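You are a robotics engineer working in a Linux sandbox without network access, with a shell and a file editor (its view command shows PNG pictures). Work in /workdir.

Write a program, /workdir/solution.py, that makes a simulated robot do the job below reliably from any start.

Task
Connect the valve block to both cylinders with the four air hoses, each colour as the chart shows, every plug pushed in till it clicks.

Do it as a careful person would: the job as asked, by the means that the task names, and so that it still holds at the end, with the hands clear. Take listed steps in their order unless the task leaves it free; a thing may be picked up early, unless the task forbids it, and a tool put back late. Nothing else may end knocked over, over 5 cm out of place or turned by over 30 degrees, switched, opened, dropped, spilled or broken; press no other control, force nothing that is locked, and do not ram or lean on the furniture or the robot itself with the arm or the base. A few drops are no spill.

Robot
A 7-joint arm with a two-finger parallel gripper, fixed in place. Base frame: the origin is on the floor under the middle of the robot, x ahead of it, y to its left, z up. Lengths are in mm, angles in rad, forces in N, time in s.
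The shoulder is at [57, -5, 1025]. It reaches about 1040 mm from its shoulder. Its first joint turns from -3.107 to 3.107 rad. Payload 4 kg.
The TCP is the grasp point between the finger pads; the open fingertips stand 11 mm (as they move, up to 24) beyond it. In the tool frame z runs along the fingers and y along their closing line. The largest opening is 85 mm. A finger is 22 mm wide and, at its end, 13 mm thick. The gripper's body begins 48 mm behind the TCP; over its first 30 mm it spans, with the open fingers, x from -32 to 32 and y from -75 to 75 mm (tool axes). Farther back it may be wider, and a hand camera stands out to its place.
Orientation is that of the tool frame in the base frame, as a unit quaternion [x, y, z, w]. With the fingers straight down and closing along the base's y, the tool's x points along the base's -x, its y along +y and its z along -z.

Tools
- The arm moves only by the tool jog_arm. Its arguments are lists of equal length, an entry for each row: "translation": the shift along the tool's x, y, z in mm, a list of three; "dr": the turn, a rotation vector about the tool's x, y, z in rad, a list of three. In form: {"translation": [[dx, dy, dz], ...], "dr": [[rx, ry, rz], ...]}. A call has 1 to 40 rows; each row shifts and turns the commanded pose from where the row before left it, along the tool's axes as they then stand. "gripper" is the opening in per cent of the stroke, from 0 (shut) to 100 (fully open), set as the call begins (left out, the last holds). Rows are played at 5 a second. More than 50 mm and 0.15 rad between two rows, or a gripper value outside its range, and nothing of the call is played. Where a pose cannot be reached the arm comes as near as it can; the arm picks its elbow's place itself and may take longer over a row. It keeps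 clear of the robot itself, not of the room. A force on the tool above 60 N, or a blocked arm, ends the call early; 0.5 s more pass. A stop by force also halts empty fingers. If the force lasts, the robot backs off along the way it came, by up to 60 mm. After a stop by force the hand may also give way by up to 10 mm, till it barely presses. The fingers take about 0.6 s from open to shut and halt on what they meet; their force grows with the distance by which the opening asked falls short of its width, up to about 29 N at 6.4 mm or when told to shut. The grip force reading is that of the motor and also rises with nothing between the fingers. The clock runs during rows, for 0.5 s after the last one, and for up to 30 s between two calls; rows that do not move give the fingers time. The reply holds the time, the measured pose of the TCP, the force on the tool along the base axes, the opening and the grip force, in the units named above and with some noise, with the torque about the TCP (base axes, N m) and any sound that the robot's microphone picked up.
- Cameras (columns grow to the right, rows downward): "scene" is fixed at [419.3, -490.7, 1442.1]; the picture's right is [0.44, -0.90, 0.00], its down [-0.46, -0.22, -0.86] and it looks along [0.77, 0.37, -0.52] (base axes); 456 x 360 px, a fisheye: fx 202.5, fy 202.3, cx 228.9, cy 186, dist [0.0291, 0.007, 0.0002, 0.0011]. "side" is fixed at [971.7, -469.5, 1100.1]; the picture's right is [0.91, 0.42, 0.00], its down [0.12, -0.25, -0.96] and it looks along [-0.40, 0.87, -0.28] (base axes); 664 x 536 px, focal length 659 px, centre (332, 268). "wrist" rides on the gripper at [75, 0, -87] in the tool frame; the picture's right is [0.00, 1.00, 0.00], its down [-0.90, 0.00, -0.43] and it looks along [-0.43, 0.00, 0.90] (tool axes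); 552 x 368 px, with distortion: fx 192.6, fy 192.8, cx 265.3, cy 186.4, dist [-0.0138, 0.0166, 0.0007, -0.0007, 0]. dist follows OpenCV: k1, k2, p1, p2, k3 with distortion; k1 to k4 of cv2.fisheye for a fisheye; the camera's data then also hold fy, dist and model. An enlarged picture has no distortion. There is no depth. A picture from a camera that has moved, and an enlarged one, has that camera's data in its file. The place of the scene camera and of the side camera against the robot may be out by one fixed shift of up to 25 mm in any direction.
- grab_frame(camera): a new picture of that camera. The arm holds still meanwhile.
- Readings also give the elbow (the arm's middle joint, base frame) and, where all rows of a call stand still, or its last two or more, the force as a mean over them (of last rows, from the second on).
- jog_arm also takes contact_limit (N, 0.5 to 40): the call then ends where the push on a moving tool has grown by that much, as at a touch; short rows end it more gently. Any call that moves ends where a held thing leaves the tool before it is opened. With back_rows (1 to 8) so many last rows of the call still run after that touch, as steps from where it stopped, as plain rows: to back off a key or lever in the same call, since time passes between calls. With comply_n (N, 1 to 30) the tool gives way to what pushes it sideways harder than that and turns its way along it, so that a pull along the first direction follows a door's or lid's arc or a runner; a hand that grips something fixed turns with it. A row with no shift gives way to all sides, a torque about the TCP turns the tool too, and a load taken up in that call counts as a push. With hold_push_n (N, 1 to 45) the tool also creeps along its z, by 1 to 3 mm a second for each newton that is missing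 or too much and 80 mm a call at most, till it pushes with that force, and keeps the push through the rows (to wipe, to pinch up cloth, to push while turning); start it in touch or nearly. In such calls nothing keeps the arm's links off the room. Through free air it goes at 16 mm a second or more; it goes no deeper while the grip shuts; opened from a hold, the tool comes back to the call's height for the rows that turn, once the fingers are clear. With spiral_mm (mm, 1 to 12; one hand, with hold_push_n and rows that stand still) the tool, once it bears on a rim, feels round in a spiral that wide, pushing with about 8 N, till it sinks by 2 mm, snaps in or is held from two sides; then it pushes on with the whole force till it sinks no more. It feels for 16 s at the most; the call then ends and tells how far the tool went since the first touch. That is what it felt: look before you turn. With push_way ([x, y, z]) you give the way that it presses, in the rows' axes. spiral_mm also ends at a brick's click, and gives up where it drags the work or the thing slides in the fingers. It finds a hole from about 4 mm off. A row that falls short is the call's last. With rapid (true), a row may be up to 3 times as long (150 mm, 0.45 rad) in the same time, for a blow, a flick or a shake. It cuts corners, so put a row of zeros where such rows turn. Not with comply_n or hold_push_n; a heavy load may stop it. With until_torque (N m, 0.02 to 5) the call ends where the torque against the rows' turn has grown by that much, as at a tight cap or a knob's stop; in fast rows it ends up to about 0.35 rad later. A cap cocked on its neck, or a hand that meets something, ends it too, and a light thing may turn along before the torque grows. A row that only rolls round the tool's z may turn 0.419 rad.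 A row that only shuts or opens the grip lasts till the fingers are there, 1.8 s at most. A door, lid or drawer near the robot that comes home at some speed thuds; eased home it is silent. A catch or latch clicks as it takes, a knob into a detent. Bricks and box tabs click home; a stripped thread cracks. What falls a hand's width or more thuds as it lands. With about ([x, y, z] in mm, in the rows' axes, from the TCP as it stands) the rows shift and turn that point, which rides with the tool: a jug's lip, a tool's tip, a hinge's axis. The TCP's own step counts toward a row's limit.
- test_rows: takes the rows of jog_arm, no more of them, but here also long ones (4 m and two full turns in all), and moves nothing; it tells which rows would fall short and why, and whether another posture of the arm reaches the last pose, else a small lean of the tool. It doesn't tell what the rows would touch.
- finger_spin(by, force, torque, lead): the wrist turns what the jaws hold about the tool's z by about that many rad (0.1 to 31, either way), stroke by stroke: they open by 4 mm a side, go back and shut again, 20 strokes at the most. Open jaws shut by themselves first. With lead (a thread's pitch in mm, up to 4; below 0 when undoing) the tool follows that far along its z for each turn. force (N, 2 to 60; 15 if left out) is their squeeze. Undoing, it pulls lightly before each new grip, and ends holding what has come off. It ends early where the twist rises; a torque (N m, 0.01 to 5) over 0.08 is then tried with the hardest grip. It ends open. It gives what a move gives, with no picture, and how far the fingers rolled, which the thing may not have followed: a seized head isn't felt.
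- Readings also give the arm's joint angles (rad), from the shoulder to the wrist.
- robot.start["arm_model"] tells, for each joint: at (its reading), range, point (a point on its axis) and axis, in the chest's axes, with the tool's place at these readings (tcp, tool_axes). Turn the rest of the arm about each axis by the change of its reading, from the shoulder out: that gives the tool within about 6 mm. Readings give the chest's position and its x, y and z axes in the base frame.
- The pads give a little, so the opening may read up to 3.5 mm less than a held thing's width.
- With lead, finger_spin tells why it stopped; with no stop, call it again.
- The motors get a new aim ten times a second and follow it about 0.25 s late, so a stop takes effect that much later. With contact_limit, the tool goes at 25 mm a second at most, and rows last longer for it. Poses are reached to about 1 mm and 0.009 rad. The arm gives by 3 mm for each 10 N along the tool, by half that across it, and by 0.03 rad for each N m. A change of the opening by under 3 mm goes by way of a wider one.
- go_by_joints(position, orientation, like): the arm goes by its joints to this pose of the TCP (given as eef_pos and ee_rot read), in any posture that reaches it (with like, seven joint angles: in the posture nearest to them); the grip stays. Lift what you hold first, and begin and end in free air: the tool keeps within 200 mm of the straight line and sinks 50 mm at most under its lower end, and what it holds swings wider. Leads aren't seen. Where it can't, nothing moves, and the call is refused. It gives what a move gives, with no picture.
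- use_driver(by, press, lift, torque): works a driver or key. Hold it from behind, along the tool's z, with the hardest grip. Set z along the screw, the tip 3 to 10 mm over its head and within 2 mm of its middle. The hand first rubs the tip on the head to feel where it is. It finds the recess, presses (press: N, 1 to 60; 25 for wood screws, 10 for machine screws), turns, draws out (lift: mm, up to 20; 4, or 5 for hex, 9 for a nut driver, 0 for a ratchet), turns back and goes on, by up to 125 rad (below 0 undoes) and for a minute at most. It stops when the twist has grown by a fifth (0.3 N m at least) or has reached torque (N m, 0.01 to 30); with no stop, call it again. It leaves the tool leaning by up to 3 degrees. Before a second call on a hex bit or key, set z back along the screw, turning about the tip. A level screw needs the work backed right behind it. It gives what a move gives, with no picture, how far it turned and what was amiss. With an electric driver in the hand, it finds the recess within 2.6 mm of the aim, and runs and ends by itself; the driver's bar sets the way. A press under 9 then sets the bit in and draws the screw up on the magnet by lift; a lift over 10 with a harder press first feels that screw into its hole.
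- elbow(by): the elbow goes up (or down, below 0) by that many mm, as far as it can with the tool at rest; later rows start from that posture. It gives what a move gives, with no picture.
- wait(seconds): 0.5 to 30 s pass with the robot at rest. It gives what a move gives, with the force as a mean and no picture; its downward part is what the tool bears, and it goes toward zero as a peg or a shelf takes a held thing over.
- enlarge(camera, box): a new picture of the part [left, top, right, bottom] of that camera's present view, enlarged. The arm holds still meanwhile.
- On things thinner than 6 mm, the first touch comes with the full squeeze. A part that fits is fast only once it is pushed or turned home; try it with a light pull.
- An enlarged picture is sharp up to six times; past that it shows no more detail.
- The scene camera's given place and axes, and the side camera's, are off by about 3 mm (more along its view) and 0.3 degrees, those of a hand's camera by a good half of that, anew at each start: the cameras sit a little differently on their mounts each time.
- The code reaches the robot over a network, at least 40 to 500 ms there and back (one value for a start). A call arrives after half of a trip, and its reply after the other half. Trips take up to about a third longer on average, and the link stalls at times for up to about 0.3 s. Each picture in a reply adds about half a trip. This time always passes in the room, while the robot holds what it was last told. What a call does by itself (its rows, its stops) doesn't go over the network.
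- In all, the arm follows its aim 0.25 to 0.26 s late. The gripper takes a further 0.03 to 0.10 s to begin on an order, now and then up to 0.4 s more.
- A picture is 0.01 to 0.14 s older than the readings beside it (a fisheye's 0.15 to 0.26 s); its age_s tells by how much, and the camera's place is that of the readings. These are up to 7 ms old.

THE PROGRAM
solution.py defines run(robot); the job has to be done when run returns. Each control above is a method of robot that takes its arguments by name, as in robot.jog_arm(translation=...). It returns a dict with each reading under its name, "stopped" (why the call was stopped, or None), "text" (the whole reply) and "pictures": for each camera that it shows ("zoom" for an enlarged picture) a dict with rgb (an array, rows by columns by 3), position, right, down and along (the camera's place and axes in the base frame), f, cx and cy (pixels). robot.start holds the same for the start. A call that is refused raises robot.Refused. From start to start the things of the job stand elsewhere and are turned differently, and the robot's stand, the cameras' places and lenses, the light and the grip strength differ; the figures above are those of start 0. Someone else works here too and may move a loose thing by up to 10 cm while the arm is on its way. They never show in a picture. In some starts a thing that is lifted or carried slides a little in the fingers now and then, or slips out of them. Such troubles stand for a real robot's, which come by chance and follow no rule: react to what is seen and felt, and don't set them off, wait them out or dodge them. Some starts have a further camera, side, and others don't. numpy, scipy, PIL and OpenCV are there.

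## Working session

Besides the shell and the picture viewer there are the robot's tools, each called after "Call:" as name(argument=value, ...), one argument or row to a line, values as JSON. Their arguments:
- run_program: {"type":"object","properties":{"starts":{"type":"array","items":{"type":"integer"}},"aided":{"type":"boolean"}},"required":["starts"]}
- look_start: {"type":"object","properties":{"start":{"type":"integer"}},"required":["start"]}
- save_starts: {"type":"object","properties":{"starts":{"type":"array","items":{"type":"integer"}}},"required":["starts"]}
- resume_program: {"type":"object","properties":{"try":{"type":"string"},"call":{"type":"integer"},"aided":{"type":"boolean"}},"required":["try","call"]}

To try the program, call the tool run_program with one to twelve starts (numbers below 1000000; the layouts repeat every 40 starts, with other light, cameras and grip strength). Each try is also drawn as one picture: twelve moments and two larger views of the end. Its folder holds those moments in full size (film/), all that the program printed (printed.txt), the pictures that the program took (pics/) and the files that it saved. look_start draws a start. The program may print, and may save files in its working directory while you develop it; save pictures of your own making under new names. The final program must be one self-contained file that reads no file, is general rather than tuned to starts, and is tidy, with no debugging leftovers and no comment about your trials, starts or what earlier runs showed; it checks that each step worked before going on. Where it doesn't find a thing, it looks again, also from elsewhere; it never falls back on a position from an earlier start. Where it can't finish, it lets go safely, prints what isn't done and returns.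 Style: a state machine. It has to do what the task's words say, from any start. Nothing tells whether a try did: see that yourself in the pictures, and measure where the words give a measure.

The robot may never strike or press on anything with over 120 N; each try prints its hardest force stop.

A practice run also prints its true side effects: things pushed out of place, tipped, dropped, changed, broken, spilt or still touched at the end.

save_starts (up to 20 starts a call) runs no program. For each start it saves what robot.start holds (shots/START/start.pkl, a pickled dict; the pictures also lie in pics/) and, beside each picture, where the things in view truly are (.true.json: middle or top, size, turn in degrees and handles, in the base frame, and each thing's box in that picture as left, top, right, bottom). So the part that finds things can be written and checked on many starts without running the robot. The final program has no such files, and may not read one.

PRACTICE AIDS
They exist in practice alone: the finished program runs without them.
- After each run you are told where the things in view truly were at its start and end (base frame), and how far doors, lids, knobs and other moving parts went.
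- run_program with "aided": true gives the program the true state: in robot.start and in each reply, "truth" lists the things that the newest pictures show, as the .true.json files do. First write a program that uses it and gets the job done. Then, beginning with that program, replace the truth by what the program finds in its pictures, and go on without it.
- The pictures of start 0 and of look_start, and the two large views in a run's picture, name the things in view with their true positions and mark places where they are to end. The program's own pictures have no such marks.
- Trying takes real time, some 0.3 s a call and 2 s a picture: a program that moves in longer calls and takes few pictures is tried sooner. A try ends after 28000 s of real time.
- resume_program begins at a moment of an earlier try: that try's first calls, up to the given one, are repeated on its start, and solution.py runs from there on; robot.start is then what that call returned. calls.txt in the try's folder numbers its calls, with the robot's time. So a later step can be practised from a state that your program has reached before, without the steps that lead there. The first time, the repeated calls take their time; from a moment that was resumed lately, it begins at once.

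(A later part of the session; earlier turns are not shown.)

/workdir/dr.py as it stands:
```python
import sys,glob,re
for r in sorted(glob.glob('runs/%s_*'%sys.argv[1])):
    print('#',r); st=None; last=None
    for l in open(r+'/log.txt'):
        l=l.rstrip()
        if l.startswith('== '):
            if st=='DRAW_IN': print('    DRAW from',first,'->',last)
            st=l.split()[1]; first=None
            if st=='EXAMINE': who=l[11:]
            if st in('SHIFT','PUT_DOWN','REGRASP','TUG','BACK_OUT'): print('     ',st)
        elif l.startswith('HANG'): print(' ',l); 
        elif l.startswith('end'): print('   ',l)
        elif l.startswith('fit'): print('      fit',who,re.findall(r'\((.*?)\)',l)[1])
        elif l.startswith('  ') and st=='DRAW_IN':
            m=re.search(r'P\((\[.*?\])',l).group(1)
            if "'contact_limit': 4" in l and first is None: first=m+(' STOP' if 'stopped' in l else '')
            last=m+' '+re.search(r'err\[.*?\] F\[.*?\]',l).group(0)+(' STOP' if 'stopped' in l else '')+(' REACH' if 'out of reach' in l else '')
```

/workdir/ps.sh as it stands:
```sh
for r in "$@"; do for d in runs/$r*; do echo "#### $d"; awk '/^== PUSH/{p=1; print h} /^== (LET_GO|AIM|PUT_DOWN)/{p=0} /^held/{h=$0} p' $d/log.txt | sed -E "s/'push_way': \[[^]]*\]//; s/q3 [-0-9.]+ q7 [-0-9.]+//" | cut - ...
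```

Call:
run_program(
  starts=[15,21,17,28,2,30],
)

```text
start 15: the program ran to its end; ended at 1333 s after 567 calls; force stops 0; side effects: none; picture: runs/041_start15/film.png
truly, at the start (base frame, mm): red air hose middle [452.0, -282.0, 743.0]; red plug middle [331.0, -226.0, 747.0], turned -91.0 degrees; red plug middle [330.0, -276.0, 747.0], turned -91.0 degrees; blue air hose middle [494.0, 422.0, 743.0]; blue plug middle [364.0, 432.0, 747.0], turned -83.0 degrees; blue plug middle [370.0, 382.0, 747.0], turned -83.0 degrees; yellow air hose middle [529.0, 273.0, 744.0]; yellow plug middle [471.0, 218.0, 747.0], turned -96.0 degrees; yellow plug middle [465.0, 169.0, 747.0], turned -97.0 degrees; green air hose middle [556.0, -452.0, 743.0]; green plug middle [436.0, -402.0, 747.0], turned -102.0 degrees; green plug middle [426.0, -451.0, 747.0], turned -102.0 degrees; hose chart middle [708.0, -6.0, 873.0], turned -97.0 degrees
truly, at the end (base frame, mm): red air hose middle [393.0, 88.0, 768.0]; red plug middle [489.0, 49.0, 780.0], turned 91.0 degrees; red plug middle [490.0, 142.0, 780.0], turned 89.0 degrees; blue air hose middle [376.0, -119.0, 766.0]; blue plug middle [490.0, -238.0, 780.0], turned 90.0 degrees; blue plug middle [489.0, 2.0, 780.0], turned 91.0 degrees; yellow air hose middle [397.0, 54.0, 759.0]; yellow plug middle [490.0, -43.0, 780.0], turned 89.0 degrees; yellow plug middle [490.0, 198.0, 780.0], turned 90.0 degrees; green air hose middle [375.0, -151.0, 770.0]; green plug middle [490.0, -182.0, 780.0], turned 89.0 degrees; green plug middle [488.0, -89.0, 780.0], turned 90.0 degrees; hose chart middle [708.0, -6.0, 873.0], turned -97.0 degrees
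All four hoses are connected as the chart shows.
[5, 4, 5, 5]

start 21: the program ran to its end; ended at 1394 s after 630 calls; force stops 0; side effects: none; picture: runs/041_start21/film.png
truly, at the start (base frame, mm): red air hose middle [699.0, 228.0, 743.0]; red plug middle [574.0, 238.0, 747.0], turned -42.0 degrees; red plug middle [611.0, 204.0, 747.0], turned -42.0 degrees; blue air hose middle [225.0, 594.0, 743.0]; blue plug middle [115.0, 524.0, 747.0], turned -46.0 degrees; blue plug middle [150.0, 488.0, 747.0], turned -46.0 degrees; yellow air hose middle [370.0, 697.0, 744.0]; yellow plug middle [256.0, 635.0, 748.0], turned -50.0 degrees; yellow plug middle [287.0, 597.0, 747.0], turned -51.0 degrees; green air hose middle [882.0, 140.0, 743.0]; green plug middle [768.0, 76.0, 747.0], turned -50.0 degrees; green plug middle [801.0, 38.0, 747.0], turned -50.0 degrees
truly, at the end (base frame, mm): red air hose middle [318.0, 429.0, 763.0]; red plug middle [453.0, 452.0, 780.0], turned 135.0 degrees; red plug middle [387.0, 517.0, 780.0], turned 136.0 degrees; blue air hose middle [493.0, 252.0, 765.0]; blue plug middle [656.0, 249.0, 780.0], turned 135.0 degrees; blue plug middle [486.0, 419.0, 780.0], turned 137.0 degrees; yellow air hose middle [360.0, 395.0, 767.0]; yellow plug middle [517.0, 386.0, 779.0], turned 135.0 degrees; yellow plug middle [348.0, 557.0, 780.0], turned -45.0 degrees; green air hose middle [497.0, 238.0, 760.0]; green plug middle [551.0, 354.0, 780.0], turned 136.0 degrees; green plug middle [616.0, 289.0, 780.0], turned 135.0 degrees; hose chart middle [665.0, 633.0, 873.0], turned -51.0 degrees
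All four hoses are connected as the chart shows.
[9, 7, 4, 4]

start 17: the program ran to its end; ended at 2392 s after 894 calls; force stops 0; side effects: none; picture: runs/041_start17/film.png
truly, at the start (base frame, mm): red air hose middle [531.0, -363.0, 743.0]; red plug middle [443.0, -263.0, 747.0], turned -113.0 degrees; red plug middle [423.0, -309.0, 747.0], turned -113.0 degrees; blue air hose middle [558.0, 345.0, 743.0]; blue plug middle [453.0, 422.0, 747.0], turned -115.0 degrees; blue plug middle [432.0, 377.0, 747.0], turned -115.0 degrees; yellow air hose middle [604.0, 211.0, 743.0]; yellow plug middle [500.0, 289.0, 747.0], turned -116.0 degrees; yellow plug middle [478.0, 244.0, 747.0], turned -116.0 degrees; green air hose middle [574.0, -500.0, 743.0]; green plug middle [444.0, -487.0, 747.0], turned -85.0 degrees; green plug middle [449.0, -537.0, 747.0], turned -85.0 degrees; hose chart middle [783.0, -170.0, 873.0], turned -107.0 degrees
truly, at the end (base frame, mm): red air hose middle [367.0, 53.0, 763.0]; red plug middle [490.0, -1.0, 780.0], turned 90.0 degrees; red plug middle [488.0, 92.0, 780.0], turned 90.0 degrees; blue air hose middle [409.0, -168.0, 764.0]; blue plug middle [490.0, -288.0, 780.0], turned 91.0 degrees; blue plug middle [489.0, -47.0, 780.0], turned 89.0 degrees; yellow air hose middle [379.0, 35.0, 760.0]; yellow plug middle [489.0, -93.0, 780.0], turned 90.0 degrees; yellow plug middle [490.0, 148.0, 780.0], turned -91.0 degrees; green air hose middle [311.0, -202.0, 705.0]; green plug middle [258.0, -231.0, 517.0], turned 8.0 degrees; green plug middle [486.0, -140.0, 780.0], turned 92.0 degrees; hose chart middle [783.0, -170.0, 873.0], turned -107.0 degrees
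Not done: green hose to STAGE UP
[5, 9, 12, 5]

start 28: the program ran to its end; ended at 2259 s after 913 calls; force stops 0; side effects: none; picture: runs/041_start28/film.png
truly, at the start (base frame, mm): red air hose middle [507.0, -339.0, 743.0]; red plug middle [426.0, -253.0, 747.0], turned -73.0 degrees; red plug middle [441.0, -300.0, 747.0], turned -73.0 degrees; blue air hose middle [585.0, 274.0, 743.0]; blue plug middle [496.0, 370.0, 747.0], turned -126.0 degrees; blue plug middle [467.0, 330.0, 747.0], turned -126.0 degrees; yellow air hose middle [514.0, 90.0, 800.0]; yellow plug middle [449.0, 175.0, 747.0], turned -114.0 degrees; yellow plug middle [428.0, 129.0, 747.0], turned -114.0 degrees; green air hose middle [625.0, -513.0, 743.0]; green plug middle [498.0, -481.0, 747.0], turned -93.0 degrees; green plug middle [496.0, -531.0, 747.0], turned -93.0 degrees
truly, at the end (base frame, mm): red air hose middle [461.0, 80.0, 779.0]; red plug middle [489.0, -1.0, 780.0], turned 89.0 degrees; red plug middle [490.0, 92.0, 780.0], turned 90.0 degrees; blue air hose middle [410.0, -173.0, 767.0]; blue plug middle [490.0, -288.0, 780.0], turned 90.0 degrees; blue plug middle [488.0, -47.0, 780.0], turned 88.0 degrees; yellow air hose middle [457.0, 34.0, 770.0]; yellow plug middle [489.0, -93.0, 779.0], turned 89.0 degrees; yellow plug middle [490.0, 148.0, 780.0], turned -79.0 degrees; green air hose middle [309.0, -195.0, 703.0]; green plug middle [260.0, -222.0, 515.0], turned 10.0 degrees; green plug middle [486.0, -140.0, 780.0], turned 92.0 degrees; hose chart middle [783.0, -202.0, 873.0], turned -93.0 degrees
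Not done: green hose to STAGE UP
[6, 6, 12, 8]

start 2: the program ran to its end; ended at 2079 s after 945 calls; force stops 0; side effects: none; picture: runs/041_start2/film.png
truly, at the start (base frame, mm): red air hose middle [681.0, 31.0, 743.0]; red plug middle [565.0, -26.0, 747.0], turned -56.0 degrees; red plug middle [593.0, -68.0, 747.0], turned -56.0 degrees; blue air hose middle [283.0, 656.0, 743.0]; blue plug middle [156.0, 630.0, 747.0], turned -68.0 degrees; blue plug middle [175.0, 584.0, 747.0], turned -68.0 degrees; yellow air hose middle [291.0, 530.0, 743.0]; yellow plug middle [180.0, 467.0, 747.0], turned -55.0 degrees; yellow plug middle [209.0, 426.0, 747.0], turned -55.0 degrees; green air hose middle [852.0, 66.0, 743.0]; green plug middle [729.0, 22.0, 747.0], turned -60.0 degrees; green plug middle [755.0, -21.0, 747.0], turned -60.0 degrees
truly, at the end (base frame, mm): red air hose middle [303.0, 295.0, 776.0]; red plug middle [418.0, 346.0, 780.0], turned -45.0 degrees; red plug middle [352.0, 411.0, 780.0], turned 136.0 degrees; blue air hose middle [454.0, 149.0, 763.0]; blue plug middle [620.0, 143.0, 780.0], turned 134.0 degrees; blue plug middle [450.0, 313.0, 780.0], turned 136.0 degrees; yellow air hose middle [289.0, 331.0, 760.0]; yellow plug middle [480.0, 279.0, 779.0], turned 134.0 degrees; yellow plug middle [86.0, 383.0, 748.0], turned 100.0 degrees; green air hose middle [465.0, 156.0, 765.0]; green plug middle [581.0, 182.0, 780.0], turned 136.0 degrees; green plug middle [513.0, 247.0, 780.0], turned 134.0 degrees; hose chart middle [636.0, 521.0, 873.0], turned -39.0 degrees
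Not done: yellow hose to GRIPPER OPEN
[12, 6, 11, 4]

start 30: the program ran to its end; ended at 2179 s after 985 calls; force stops 0; side effects: none; picture: runs/041_start30/film.png
truly, at the start (base frame, mm): red air hose middle [615.0, 305.0, 743.0]; red plug middle [510.0, 320.0, 747.0], turned -25.0 degrees; red plug middle [555.0, 298.0, 747.0], turned -25.0 degrees; blue air hose middle [144.0, 725.0, 743.0]; blue plug middle [18.0, 693.0, 747.0], turned -66.0 degrees; blue plug middle [36.0, 656.0, 747.0], turned -67.0 degrees; yellow air hose middle [206.0, 625.0, 743.0]; yellow plug middle [128.0, 524.0, 747.0], turned -27.0 degrees; yellow plug middle [169.0, 497.0, 747.0], turned -25.0 degrees; green air hose middle [755.0, 195.0, 743.0]; green plug middle [640.0, 132.0, 747.0], turned -50.0 degrees; green plug middle [672.0, 93.0, 747.0], turned -50.0 degrees
truly, at the end (base frame, mm): red air hose middle [313.0, 577.0, 803.0]; red plug middle [380.0, 520.0, 780.0], turned 135.0 degrees; red plug middle [317.0, 588.0, 780.0], turned -45.0 degrees; blue air hose middle [424.0, 323.0, 767.0]; blue plug middle [585.0, 320.0, 780.0], turned 134.0 degrees; blue plug middle [415.0, 489.0, 780.0], turned 136.0 degrees; yellow air hose middle [306.0, 487.0, 758.0]; yellow plug middle [446.0, 457.0, 780.0], turned 134.0 degrees; yellow plug middle [277.0, 628.0, 780.0], turned 134.0 degrees; green air hose middle [384.0, 265.0, 701.0]; green plug middle [367.0, 216.0, 510.0], turned 51.0 degrees; green plug middle [478.0, 422.0, 780.0], turned 136.0 degrees; hose chart middle [683.0, 587.0, 873.0], turned -55.0 degrees
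Not done: green hose to STAGE UP
[5, 10, 12, 8]
```

```bash
cd /workdir; python3 dr.py 041 | cut -c1-150 | awk '/^#/{p=($2~/start17|start2$|start15/)} p'; grep -n "== DRAW_IN green" -A14 runs/041_start17/log.txt | head -40 | sed -E "s/q3 [-0-9.]+ q7 [-0-9.]+//" | cut -c1-190
```

```text
# runs/041_start15
      fit yellow 0 [-21.8 237.6 9.8] h173 s2 m0.10
      SHIFT
      fit yellow 4 [-61.9 274.8 8.5] h156 s-1 m0.09
      fit yellow 0 [-90.2 48.9 9.1] h12 s-1 m0.09
  HANG yellow -22.58
      fit yellow 0 [-257.7 -66.4 4.3] h160 s0 m0.00
      SHIFT
      fit yellow 0 [-168.3 -19.3 8.8] h63 s-0 m0.09
      fit red 2 [-161.5 -208.9 6.5] h179 s1 m0.09
      fit red 1 [-95.5 322.5 7.8] h70 s0 m0.09
  HANG red 24.50
    end red([-232.6 48.6 4.3] h-179 s0 m0.00)
    DRAW from [-224.0 47.1 26.5] -> [-119.0 -231.4 26.6] err[-0.6 -0.5 0.9] F[-0.2 4.9 0.1]
      fit red 1 [-114.7 -301.3 6.4] h-96 s0 m0.09
      fit green 5 [-66.3 -435.0 6.0] h168 s1 m0.08
      fit green 6 [-127.9 -293.9 7.4] h-61 s0 m0.09
  HANG green 42.66
    end green([-231.6 -27.4 4.3] h174 s0 m0.00)
    DRAW from [-224.0 -27.3 26.5] -> [-180.1 -196.2 28.6] err[-0.4 -0.1 -0.2] F[2.9 3.3 0.8]
    end green([-229.0 -118.7 4.3] h-171 s0 m0.00)
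    DRAW from [-224.0 -116.3 26.5] -> [-144.5 242.8 25.7] err[1.1 -0.3 0.6] F[-4.1 -1.2 -0.4]
      fit green 6 [-171.2 293.1 7.1] h80 s3 m0.08
      fit blue 3 [-122.4 392.3 7.7] h-171 s-0 m0.10
      fit blue 7 [-109.6 -190.6 17.7] h-50 s-31 m0.13
  HANG blue -97.79
    end blue([-232.7 11.5 4.3] h-163 s0 m0.00)
    DRAW from [-224.0 16.5 26.5] -> [-223.2 162.3 27.4] err[-1.1 -0.1 -0.6] F[2.2 -2.2 0.9]
    end blue([-229.9 99.9 4.3] h169 s0 m0.00)
    DRAW from [-224.0 100.6 26.5] -> [-145.6 -288.2 26.9] err[0.4 0.4 0.3] F[-3.9 0.0 -0.5]
      fit blue 7 [-198.4 -321.9 7.2] h-111 s-0 m0.10
# runs/041_start17
      fit yellow 4 [8.2 358.4 7.0] h154 s-0 m0.11
      fit yellow 0 [-86.6 187.2 8.4] h47 s-0 m0.10
  HANG yellow 12.92
    end yellow([-228.1 -58.0 4.7] h-180 s0 m0.00)
    DRAW from [-224.0 -60.6 26.5] -> [-144.0 -252.1 27.6] err[0.1 0.0 0.0] F[1.7 4.3 0.5]
    end yellow([-229.4 -80.7 4.7] h179 s0 m0.00)
    DRAW from [-224.0 -82.8 26.5] -> [-123.8 282.8 26.8] err[-0.4 0.2 0.9] F[0.2 -5.7 0.0]
      fit yellow 0 [-207.6 310.2 6.7] h143 s-1 m0.11
      fit red 1 [-69.6 -238.6 6.8] h157 s0 m0.10
      fit red 2 [-146.5 11.8 7.4] h-47 s0 m0.10
  HANG red 100.12
    end red([-229.0 237.3 4.7] h178 s0 m0.00)
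    DRAW from [-224.0 239.2 26.5] -> [-166.0 -43.2 28.9] err[-1.0 -0.6 -0.6] F[2.1 4.2 0.4]
    end red([-231.0 141.0 4.7] h-162 s0 m0.00)
    DRAW from [-224.0 143.9 26.5] -> [-162.2 -50.8 28.9] err[-0.8 -0.5 0.1] F[2.2 4.1 0.4]
    end red([-231.9 137.9 4.7] h-161 s0 m0.00)
    DRAW from [-224.0 140.8 26.5] -> [-163.7 -52.2 28.9] err[-1.0 -0.7 -0.3] F[2.0 4.0 0.3]
    end red([-232.4 134.3 4.7] h-161 s0 m0.00)
    DRAW from [-224.0 136.8 26.5] -> [-162.2 -53.9 29.2] err[0.1 0.0 0.1] F[1.5 3.5 0.4]
    end red([-232.4 135.7 4.7] h-160 s0 m0.00)
    DRAW from [-224.0 137.7 26.5] -> [-162.2 -53.9 28.7] err[-1.1 0.5 0.4] F[1.5 3.3 0.3]
    end red([-232.4 133.4 4.7] h-160 s0 m0.00)
    DRAW from [-224.0 135.6 26.5] -> [-124.3 -139.3 28.1] err[0.2 -0.3 0.1] F[-0.3 5.6 0.3]
      fit red 2 [-225.5 -152.5 8.5] h-107 s-3 m0.10
      fit green 5 [-45.7 -463.7 5.8] h-175 s1 m0.09
      fit green 6 [-81.2 -302.1 7.5] h-49 s0 m0.10
  HANG green -115.68
    end green([-228.5 -71.4 4.7] h-165 s0 m0.00)
    DRAW from [-224.0 -66.8 26.5] -> [-184.6 -187.2 26.8] err[-0.6 -0.5 -0.1] F[2.4 3.1 1.0]
    end green([-228.2 -108.8 4.7] h-173 s0 m0.00)
    DRAW from [-224.0 -107.1 26.5] -> [-146.6 -306.7 25.9] err[-1.9 -0.1 0.8] F[1.6 5.0 0.5]
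    end green([-231.7 -88.8 4.7] h160 s0 m0.00)
    DRAW from [-224.0 -93.0 26.5] -> [-144.6 -307.2 28.0] err[-1.3 0.4 -0.4] F[1.6 4.2 0.4]
    end green([-230.0 -96.0 4.7] h163 s0 m0.00)
    DRAW from [-224.0 -100.8 26.5] -> [-222.2 130.2 25.6] err[-1.5 0.6 0.2] F[2.6 -3.7 0.9]
    end green([-234.7 -27.4 4.7] h148 s0 m0.00)
    DRAW from [-224.0 -36.0 26.5] -> [-144.3 -312.6 26.8] err[-1.3 0.1 -0.3] F[1.2 3.1 0.4]
    end green([-231.9 -94.1 4.7] h160 s0 m0.00)
    DRAW from [-224.0 -98.1 26.5] -> [-222.4 127.3 25.6] err[-1.0 -0.1 0.2] F[2.3 -3.1 0.6]
    end green([-233.8 -28.2 4.7] h147 s0 m0.00)
    DRAW from [-224.0 -37.8 26.5] -> [-222.4 118.6 28.6] err[0.2 -0.2 -0.3] F[2.3 -2.5 1.8]
    end green([-234.9 -18.3 4.7] h143 s0 m0.00)
    DRAW from [-224.0 -28.6 26.5] -> [-142.3 -313.6 26.1] err[0.1 0.1 0.2] F[0.9 2.9 0.3]
    end green([-230.9 -95.9 4.7] h162 s0 m0.00)
    DRAW from [-224.0 -99.7 26.5] -> [-147.7 -310.7 27.8] err[0.0 0.1 0.0] F[0.9 3.2 0.4]
    end green([-231.3 -101.9 4.7] h162 s0 m0.00)
    DRAW from [-224.0 -107.8 26.5] -> [-222.6 133.9 25.6] err[-1.5 -0.1 -0.4] F[1.6 -2.6 0.4]
      fit blue 3 [-59.0 446.3 7.7] h155 s-1 m0.12
      fit blue 7 [-77.6 -196.1 7.9] h-45 s-0 m0.11
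  HANG blue 111.59
    end blue([-230.8 17.3 4.7] h-169 s0 m0.00)
    DRAW from [-224.0 20.7 26.5] -> [-190.9 -181.2 27.2] err[0.0 0.0 0.1] F[2.2 4.3 0.8]
    end blue([-233.1 10.2 4.7] h-165 s0 m0.00)
    DRAW from [-224.0 14.3 26.5] -> [-138.7 337.7 24.9] err[-0.1 0.5 0.5] F[-1.8 -3.2 -0.0]
      fit blue 7 [-157.3 356.0 7.7] h149 s-1 m0.12
# runs/041_start2
      fit yellow 4 [-84.2 323.9 7.1] h169 s-1 m0.11
      fit yellow 0 [-101.2 126.4 7.3] h36 s-1 m0.11
  HANG yellow -108.18
    end yellow([-228.7 -89.6 4.6] h-172 s0 m0.00)
    DRAW from [-224.0 -91.5 26.5] -> [-153.8 192.2 26.9] err[-0.9 -0.2 -0.6] F[1.3 -3.3 0.3]
    end yellow([-232.7 7.2 4.6] h175 s0 m0.00)
    DRAW from [-224.0 6.3 26.5] -> [-157.2 187.9 27.0] err[-0.6 -0.2 -0.1] F[1.7 -3.6 0.6]
    end yellow([-234.2 15.6 4.6] h178 s0 m0.00)
    DRAW from [-224.0 15.7 26.5] -> [-157.7 187.8 27.2] err[-0.4 0.1 -0.2] F[1.9 -3.8 0.6]
    end yellow([-235.9 14.2 4.6] h180 s0 m0.00)
    DRAW from [-224.0 15.2 26.5] -> [-160.8 186.6 27.1] err[-0.6 -0.4 -0.2] F[2.1 -4.3 0.2]
    end yellow([-234.1 10.8 4.6] h-179 s0 m0.00)
    DRAW from [-224.0 11.8 26.5] -> [-156.4 -232.4 27.0] err[-0.5 -0.5 0.1] F[1.6 3.6 0.4]
    end yellow([-229.1 -70.5 4.6] h-167 s0 m0.00)
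    DRAW from [-224.0 -68.1 26.5] -> [-151.1 200.0 24.9] err[-0.1 0.0 -0.1] F[1.5 -4.4 0.6]
    end yellow([-231.8 3.6 4.6] h-173 s0 m0.00)
    DRAW from [-224.0 6.5 26.5] -> [-152.3 -236.6 24.4] err[-0.9 -0.6 0.0] F[1.4 3.0 0.4]
    end yellow([-229.5 -69.2 4.6] h-167 s0 m0.00)
    DRAW from [-224.0 -66.2 26.5] -> [-154.7 192.7 25.9] err[-0.9 -0.4 0.2] F[1.0 -2.9 0.3]
    end yellow([-231.7 -0.5 4.6] h-172 s0 m0.00)
    DRAW from [-224.0 2.2 26.5] -> [-185.9 -134.6 25.2] err[-0.3 -1.1 0.1] F[2.3 2.8 0.6]
    end yellow([-229.4 -82.9 4.6] h-152 s0 m0.00)
    DRAW from [-224.0 -77.2 26.5] -> [-126.8 284.7 24.7] err[-0.4 -0.3 0.1] F[0.1 -4.6 -0.0]
      fit red 1 [-173.7 -346.2 5.9] h169 s1 m0.12
      fit red 2 [-113.1 -71.8 6.6] h-61 s0 m0.11
  HANG red -6.14
    end red([-233.6 153.4 4.6] h-163 s0 m0.00)
    DRAW from [-224.0 157.6 26.5] -> [-175.8 30.9 27.1] err[0.0 -0.4 0.0] F[1.5 2.7 0.6]
    end red([-232.9 125.6 4.6] h-176 s0 m0.00)
    DRAW from [-224.0 125.1 26.5] -> [-150.5 -73.9 27.6] err[-0.1 -0.8 0.0] F[1.2 3.1 0.4]
    end red([-229.4 98.0 4.6] h180 s0 m0.00)
    DRAW from [-224.0 96.2 26.5] -> [-121.7 -137.0 25.4] err[0.2 -0.1 0.6] F[-1.1 3.8 0.1]
      fit red 2 [-185.6 -156.9 6.3] h-140 s8 m0.12
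      fit green 5 [-26.8 -428.3 5.0] h165 s2 m0.10
      fit green 6 [-109.5 -296.2 6.7] h-55 s0 m0.11
  HANG green -55.16
    end green([-227.5 -48.3 4.6] h177 s0 m0.00)
    DRAW from [-224.0 -46.6 26.5] -> [-183.9 -189.5 26.5] err[-0.7 -0.6 -0.1] F[2.0 2.8 0.9]
    end green([-227.8 -106.2 4.6] h-174 s0 m0.00)
    DRAW from [-224.0 -106.1 26.5] -> [-146.8 -306.6 27.2] err[-0.2 -0.7 0.7] F[1.6 4.7 0.5]
    end green([-231.1 -87.3 4.6] h161 s0 m0.00)
    DRAW from [-224.0 -92.4 26.5] -> [-145.1 -307.8 26.9] err[-0.2 -0.6 0.6] F[1.5 4.3 0.4]
    end green([-231.1 -95.1 4.6] h163 s0 m0.00)
    DRAW from [-224.0 -100.1 26.5] -> [-219.7 130.9 24.8] err[-0.6 -0.7 0.3] F[3.0 -3.5 0.7]
    end green([-232.0 -38.3 4.6] h152 s0 m0.00)
    DRAW from [-224.0 -46.6 26.5] -> [-140.0 -310.6 23.6] err[0.0 0.0 0.0] F[1.2 4.2 0.7]
    end green([-230.2 -104.0 4.6] h168 s0 m0.00)
    DRAW from [-224.0 -108.4 26.5] -> [-221.4 119.0 26.6] err[-1.3 -1.1 -0.6] F[1.6 -3.1 0.6]
    end green([-232.3 -31.6 4.6] h146 s0 m0.00)
    DRAW from [-224.0 -41.1 26.5] -> [-141.6 -313.2 23.3] err[0.0 0.1 0.0] F[0.5 3.4 0.7]
    end green([-231.5 -99.2 4.6] h167 s0 m0.00)
    DRAW from [-224.0 -104.1 26.5] -> [-137.8 246.4 26.0] err[0.5 0.4 0.3] F[-2.7 -2.1 -0.2]
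      fit green 6 [-237.0 272.2 7.1] h141 s-2 m0.10
      fit blue 3 [-5.8 408.7 6.2] h157 s0 m0.12
      fit blue 7 [-113.7 -211.6 7.4] h-59 s-0 m0.13
  HANG blue -69.33
    end blue([-232.6 16.5 4.6] h-163 s0 m0.00)
    DRAW from [-224.0 21.7 26.5] -> [-129.6 -283.0 25.1] err[0.2 0.0 1.3] F[-2.2 3.4 0.4]
      fit blue 7 [-215.9 -312.5 6.7] h-107 s-0 m0.12
730:== DRAW_IN green 6
731-  1245 move P([-224.0 -66.8 200.0] -180 l0.00) {'gripper': 100} err[1.3 -0.5 -0.1] F[-0.5 -0.1 -0.4] gap 85.1  
732-  1247 move P([-224.0 -66.8 76.5] -180 l0.00) {'gripper': 35.294117647058826} err[2.2 -1.9 -0.0] F[0.2 0.3 -0.5] gap 29.7  
733-  1250 move P([-224.0 -66.8 26.5] -180 l0.00) {'contact_limit': 4} err[1.2 0.3 1.0] F[-0.4 -0.4 0.2] gap 29.7  
734-  1252 move P([-224.0 -69.0 26.5] -180 l0.00) {'contact_limit': 5} err[1.9 0.0 0.3] F[0.0 0.2 0.0] gap 29.7  
735-  1261 move P([-198.3 -144.7 26.5] -180 l0.00) {'contact_limit': 5} err[0.0 -0.9 0.8] F[-0.3 0.0 -0.7] gap 29.7  
736-  1267 move P([-172.5 -220.4 26.5] -180 l0.00) {'contact_limit': 5} err[-12.1 33.2 0.3] F[3.0 3.3 1.1] gap 30.3  stopped in row 25: the force on the tool changed by as much as was asked;
737-  1269 move P([-184.6 -187.2 26.8] -180 l0.00)  err[-0.6 -0.5 -0.1] F[2.4 3.1 1.0] gap 30.3  
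738-== LET_GO green 6
739-  1271 move P([-184.6 -187.2 26.8] -180 l0.00) {'gripper': 48.588235294117645} err[-0.9 -0.9 0.0] F[0.5 1.6 0.5] gap 41.5  
740-  1272 move P([-184.6 -187.2 71.8] -180 l0.00)  err[-1.2 -0.5 0.4] F[-0.8 0.5 -0.4] gap 41.1  
741-  1274 move P([-184.6 -187.2 71.8] -180 l0.00) {'gripper': 100.0} err[-1.4 -0.5 -0.1] F[-0.1 -0.0 -0.2] gap 85.2  
742-== CHOOSE green 6
743-  1276 move P([-184.6 -187.2 200.0] -180 l0.00)  err[-2.0 0.1 1.7] F[0.7 0.5 -0.4] gap 85.2  
744-  1279 move P([-40.0 -380.0 280.0] -180 l0.00) {'gripper': 100} err[-0.9 -2.0 -0.6] F[0.5 -0.6 0.5] gap 85.2  
--
770:== DRAW_IN green 6
771-  1308 move P([-224.0 -107.1 200.0] -180 l0.00) {'gripper': 100} err[0.3 -1.0 -1.0] F[-0.6 -0.0 -0.7] gap 85.2  
772-  1309 move P([-224.0 -107.1 76.5] -180 l0.00) {'gripper': 35.294117647058826} err[1.4 -0.1 0.5] F[0.1 -0.3 -0.5] gap 31.0  
773-  1313 move P([-224.0 -107.1 26.5] -180 l0.00) {'contact_limit': 4} err[-0.1 -1.5 0.6] F[0.4 -0.3 0.1] gap 31.0  
774-  1314 move P([-224.0 -107.1 26.5] -180 l0.00) {'contact_limit': 5} err[0.0 -1.5 0.9] F[-0.3 -0.2 -0.2] gap 31.0  
775-  1323 move P([-195.5 -181.8 26.5] -180 l0.00) {'contact_limit': 5} err[0.2 -2.1 0.6] F[3.2 4.1 0.8] gap 31.2  
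776-  1332 move P([-167.0 -256.5 26.5] -180 l0.00) {'contact_limit': 5} err[-0.3 -3.0 1.0] F[0.7 2.9 0.9] gap 31.2  
777-  1339 move P([-138.5 -331.2 26.5] -180 l0.00) {'contact_limit': 5} err[-8.2 24.5 -0.6] F[1.3 5.7 1.0] gap 31.3  stopped in row 29: the force on the tool changed by as much as was asked;
778-  1341 move P([-146.6 -306.7 25.9] -180 l0.01)  err[-1.9 -0.1 0.8] F[1.6 5.0 0.5] gap 32.1  
779-== LET_GO green 6
780-  1344 move P([-146.6 -306.7 25.9] -180 l0.01) {'gripper': 50.70588235294118} err[-0.8 2.2 0.3] F[0.3 1.3 -0.0] gap 43.7  
781-  1346 move P([-146.6 -306.7 70.9] -180 l0.01)  err[-2.7 -1.6 1.9] F[0.7 3.4 -0.5] gap 44.1  
782-  1348 move P([-146.6 -306.7 70.9] -180 l0.01) {'gripper': 100.0} err[-2.2 -2.5 1.7] F[-0.1 0.9 -0.1] gap 85.1  
783-== CHOOSE green 6
784-  1349 move P([-146.6 -306.7 200.0] -180 l0.01)  err[-2.5 -1.0 3.0] F[0.8 0.9 0.5] gap 85.1  
--
811:== DRAW_IN green 6
812-  1381 move P([-224.0 -93.0 200.0] -180 l0.00) {'gripper': 100} err[-3.1 0.5 -0.1] F[-0.5 0.2 -0.2] gap 85.1  
813-  1382 move P([-224.0 -93.0 76.5] -180 l0.00) {'gripper': 35.294117647058826} err[-1.7 -3.0 -1.9] F[-0.8 0.6 0.2] gap 30.0  
814-  1386 move P([-224.0 -93.0 26.5] -180 l0.00) {'contact_limit': 4} err[-1.4 -2.4 -0.6] F[-0.3 1.2 0.0] gap 30.0  
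815-  1387 move P([-224.0 -93.0 26.5] -180 l0.00) {'contact_limit': 5} err[-1.1 -2.5 -0.3] F[0.1 -0.3 0.0] gap 30.0  
816-  1396 move P([-196.6 -167.9 26.5] -180 l0.00) {'contact_limit': 5} err[-1.1 -3.4 0.3] F[1.9 1.6 0.5] gap 30.0  
817-  1405 move P([-169.3 -242.9 26.5] -180 l0.00) {'contact_limit': 5} err[0.1 -3.8 1.4] F[0.0 1.3 -0.4] gap 30.0  
818-  1413 move P([-141.9 -317.8 26.5] -180 l0.00) {'contact_limit': 5} err[-2.7 10.6 1.5] F[0.8 2.6 -0.2] gap 30.8  stopped in row 36: the force on the tool changed by as much as was asked;
```

```bash
cd /workdir; ls; ls src src_038; cat build.sh; cat final.py; wc -l src/*; diff -r src src_038
```

```text
aft.py
arm0.py
build.sh
chart_box.py
chk_rail.py
clk.py
clk2.py
colstat.py
dbg30.py
dbg49.py
devlib.py
dr.py
ed.py
edge.py
endsheet.py
exp.py
exp2.py
final.py
hook_edge.py
kin0.py
land.py
lib0.py
ls.py
mkres.py
ovl.py
pics
pp.sh
ps.sh
pst.py
pv.py
res.py
res_edge.py
rev.py
runs
sheet.py
shots
show.py
solution.py
src
src_024
src_028
src_031
src_033
src_038
start0
t1.py
t10.py
t2.py
t3.py
t4.py
t5.py
t6.py
t7.py
t8.py
t9.py
t_fit.py
t_rail.py
t_rail2.py
tmp
tri.py
zreal.py
src:
a_head.py
b_plug.py
c_arm.py
d_plan.py
dev.py
e_job.py

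src_038:
a_head.py
b_plug.py
c_arm.py
d_plan.py
dev.py
e_job.py
#!/bin/bash
# build.sh [extra file]: dev build of solution.py
cd /workdir; cat src/[a-z]_*.py src/dev.py $1 > solution.py; python3 -c "import ast;ast.parse(open('solution.py').read())"
"""Builds the final solution.py from src/, without the practice logging."""
import ast, glob, re, sys
text = "\n".join(open(f).read() for f in sorted(glob.glob("src/[a-z]_*.py")))
text = "".join(line for line in text.splitlines(True) if not line.rstrip().endswith("#DEV"))
text = text.replace(", name=None)", ")").replace("except self.robot.Refused as why:", "except self.robot.Refused:")
text = re.sub(r'\.look\("\w+"\)', ".look()", text)
text = re.sub(r'(\.zoom\(.*), "(over|cross|held|ports|chartz|plug|seat)"\)', r"\1)", text)
text = re.sub(r"picture = (Picture\(reply.*)\n +return picture\n", r"return \1\n", text)
tree = ast.parse(text)
open(sys.argv[1] if len(sys.argv) > 1 else "solution.py", "w").write(text)
for k, line in enumerate(text.splitlines(), 1):
    if len(line) > 120: print("long", k, len(line), line.strip()[:60])
words = re.findall(r"\w+", text)
names = {n.name for n in ast.walk(tree) if isinstance(n, (ast.FunctionDef, ast.ClassDef))}
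names |= {n.id for n in ast.walk(tree) if isinstance(n, ast.Name)} | {n.attr for n in ast.walk(tree) if isinstance(n, ast.Attribute) and isinstance(n.ctx, ast.Store)}
names |= {a.asname or a.name for n in ast.walk(tree) if isinstance(n, (ast.Import, ast.ImportFrom)) for a in n.names}
import builtins
print("used once:", sorted(n for n in names if words.count(n) == 1 and n.upper() not in words and not hasattr(builtins, n)))
for f in ast.walk(tree):
    if isinstance(f, ast.FunctionDef):
        st = {n.id for n in ast.walk(f) if isinstance(n, ast.Name) and isinstance(n.ctx, ast.Store)} | {a.arg for a in f.args.args}
        ld = {n.id for n in ast.walk(f) if isinstance(n, ast.Name) and isinstance(n.ctx, ast.Load)}
        if st - ld - {"_", "self"}: print("unused in", f.name, st - ld - {"_", "self"})
print("no docstring:", [f.name for f in ast.walk(tree) if isinstance(f, (ast.FunctionDef, ast.ClassDef)) and not ast.get_docstring(f) and f.end_lineno - f.lineno > 3])
print(re.findall(r"trace\(|keep\(|note\(|_RAIL|_KEPT|open\(|DEV|truth", text), len(text.splitlines()), "lines")
  242 src/a_head.py
  228 src/b_plug.py
  250 src/c_arm.py
  234 src/d_plan.py
   33 src/dev.py
  592 src/e_job.py
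 1579 total
diff -r src/b_plug.py src_038/b_plug.py
157,165d156
< def fit_lying_plug(picture, scores, guess):
<     """Fit a plug on the table; a yellow one both ways round, since its hose looks much like a brass nipple."""
<     guesses = [guess]
<     if guess.colour == "yellow":
<         guesses.append(Plug(guess.colour, guess.at(SLEEVE[0][0] + SLEEVE_FRONT), -guess.axis))
<     fits = [fit_plug(picture, scores, guess, [3, 3, 4, 0.12, 0.15]) for guess in guesses]
<     return min(fits, key=lambda plug: plug.misfit)
< 
< 
diff -r src/d_plan.py src_038/d_plan.py
10c10
< LANE_U, LANE_W, EDGE_U = (-160.0, -50.0), 470.0, -238.0
---
> LANE_U, LANE_W, EDGE_U = (-160.0, -50.0), 470.0, -220.0
53c53
<             return picture.holds(picture.project(points), margin) & (u > EDGE_U - 32) & (u < 150) & (np.abs(w) < 640)
---
>             return picture.holds(picture.project(points), margin) & (u > EDGE_U - 50) & (u < 150) & (np.abs(w) < 640)
117,122d116
<     def overlaid(self, plug):
<         """Whether another hose lies on a plug's sleeve, so that the fingers would take both."""
<         points = np.vstack([points for colour, points in self.points.items() if colour != plug.colour])
<         along, across, _ = ((points - plug.place) @ frame_of(level(heading_of(plug.axis)))).T
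<         return np.sum((along > 1) & (along < SLEEVE_FRONT - 3) & (np.abs(across) < PLUG_RADIUS + 2)) > 15
< 
127,129c121,122
<             cost = 2.0 * self.overlaid(plug)
<             holds += [(plug.at(along), heading, 2 * PLUG_RADIUS, cost + 0.03 * abs(along)) for along in (0, 3, -3, -6)]
<             holds.append((plug.at(PLUG_TIP), heading, 7.0, cost + 1.0))
---
>             holds += [(plug.at(along), heading, 2 * PLUG_RADIUS, 0.03 * abs(along)) for along in (0, 3, -3, -6)]
>             holds.append((plug.at(PLUG_TIP), heading, 7.0, 1.0))
198,213d190
< 
<     def sweeps(self, colour, tether):
<         """Ways for the fingers to draw in a hose that hangs over the edge, as (side, corners as (u, w), cost).
< 
<         They start at the edge, outside the loops of the connected hoses, and keep to it so as not to hook one.
<         """
<         course = self.rail.local([place for place, _ in self.course(colour, tether)])
<         u = EDGE_U + FINGER_WIDTH / 2 + 3
<         w = next((place for place in course if place[0] < u + 4), course[-1])[1]
<         for side, along_edge in itertools.product((1, -1), (0, 80, 160, 240)):
<             turn, end = PORT_W[tether] + side * np.array([max(along_edge, side * (w - PORT_W[tether])), 350])
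<             path = np.array([(u, w), (u, turn), (LAY_U, end)])
<             track = np.vstack([np.linspace(a, b, int(np.linalg.norm(b - a) / 10) + 1) for a, b in zip(path, path[1:])])
<             near = self.distance_to_clutter(self.rail.world(np.pad(track, ((0, 0), (0, 1)))), colour) < 28
<             crossing = near @ np.where(track[:, 0] > u + 10, 0.3, 0.05)
<             yield side, path, crossing + len(track) / 50 + 9 * (abs(end) > LANE_W)
diff -r src/e_job.py src_038/e_job.py
31c31
< VIEW_H, HOVER_H, SWEEP_H, SHIFT_H, CARRY_H, HANG_H = 280.0, 105.0, 26.5, 53.0, 100.0, 485.0
---
> VIEW_H, HOVER_H, SHIFT_H, CARRY_H, HANG_H = 280.0, 105.0, 53.0, 100.0, 485.0
39,42d38
< # The step among hoses: a stop comes late, and a connected hose that is caught must not be drawn tight by then.
< CREEP = 2.0
< # A hose that is drawn in may snag on the table's edge; a pull that lasts tells that some hose is taut.
< MOST_SNAGS, TAUT_FORCE = 6, 3.0
56c52
<         self.tries, self.swept = Counter(), Counter()
---
>         self.tries, self.sweeps = Counter(), Counter()
299c295
<         hangs = tether is not None and self.rail.local(self.plug.place)[0] < EDGE_U + 48
---
>         hangs = tether is not None and self.rail.local(self.plug.place)[0] < EDGE_U + 30
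304,322c300,318
<         arm, tether = self.arm, self.tether()
<         side, path = min(self.bench.sweeps(self.colour, tether),
<                          key=lambda sweep: sweep[2] + self.swept[self.colour, sweep[0]])[:2]
<         self.swept[self.colour, side] += 1
<         self.expected[self.colour] = [path[-1][1]]
<         first, *rest = (arm.nearest_turn(self.pose_at(u, w, SWEEP_H, np.pi)) for u, w in path)
<         self.travel(self.at_height(first, 200))
<         arm.move(first.shifted(50 * UP), gripper=100 * 30 / FULL_GAP)
<         if not arm.move(first, step=4, contact_limit=4) and arm.tcp[2] > first.place[2] + 3:
<             return State.LET_GO
<         for pose in rest:
<             for _ in range(MOST_SNAGS):
<                 if arm.move(pose, step=CREEP, contact_limit=5):
<                     break
<                 arm.move(arm.pose, rest=3)
<                 if np.linalg.norm(arm.force[:2]) > TAUT_FORCE:
<                     return State.LET_GO
<             else:
<                 return State.LET_GO
---
>         arm, rail, w0 = self.arm, self.rail, PORT_W[self.tether()]
>         course = rail.local([place for place, _ in self.bench.course(self.colour, self.tether())])
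>         u, w, _ = course[np.argmax(course[:, 0] < LANE_U[0])]
>         paths = {side: [(u, w), (u, w0 + side * 220), (LAY_U, w0 + side * 375)] for side in (1, -1)}
> 
>         def cost(side):
>             track = np.linspace(paths[side][:2], paths[side][1:], 8).reshape(-1, 2)
>             places = rail.world([[*place, 0] for place in track])
>             return (0.5 * np.mean(self.bench.distance_to_clutter(places, self.colour) < 25)
>                     + 9 * (abs(paths[side][2][1]) > LANE_W) + self.sweeps[self.colour, side])
> 
>         side = min(paths, key=cost)
>         self.sweeps[self.colour, side] += 1
>         self.expected[self.colour] = [paths[side][2][1]]
>         poses = [arm.nearest_turn(self.pose_at(u, w, 26.5, np.pi)) for u, w in paths[side]]
>         self.travel(self.at_height(poses[0], 200))
>         arm.move(poses[0].shifted(50 * UP), gripper=100 * 30 / FULL_GAP)
>         if arm.move(poses[0], step=4, contact_limit=4) or arm.tcp[2] < poses[0].place[2] + 3:
>             arm.move(*poses[1:], step=10, contact_limit=8)
346c342
<             plug = fit_lying_plug(picture, scores, plug)
---
>             plug = fit_plug(picture, scores, plug, [3, 3, 4, 0.12, 0.15])
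397c393
<                         step=CREEP, turn=0.1, contact_limit=6):
---
>                         step=12, turn=0.1, contact_limit=8):
```

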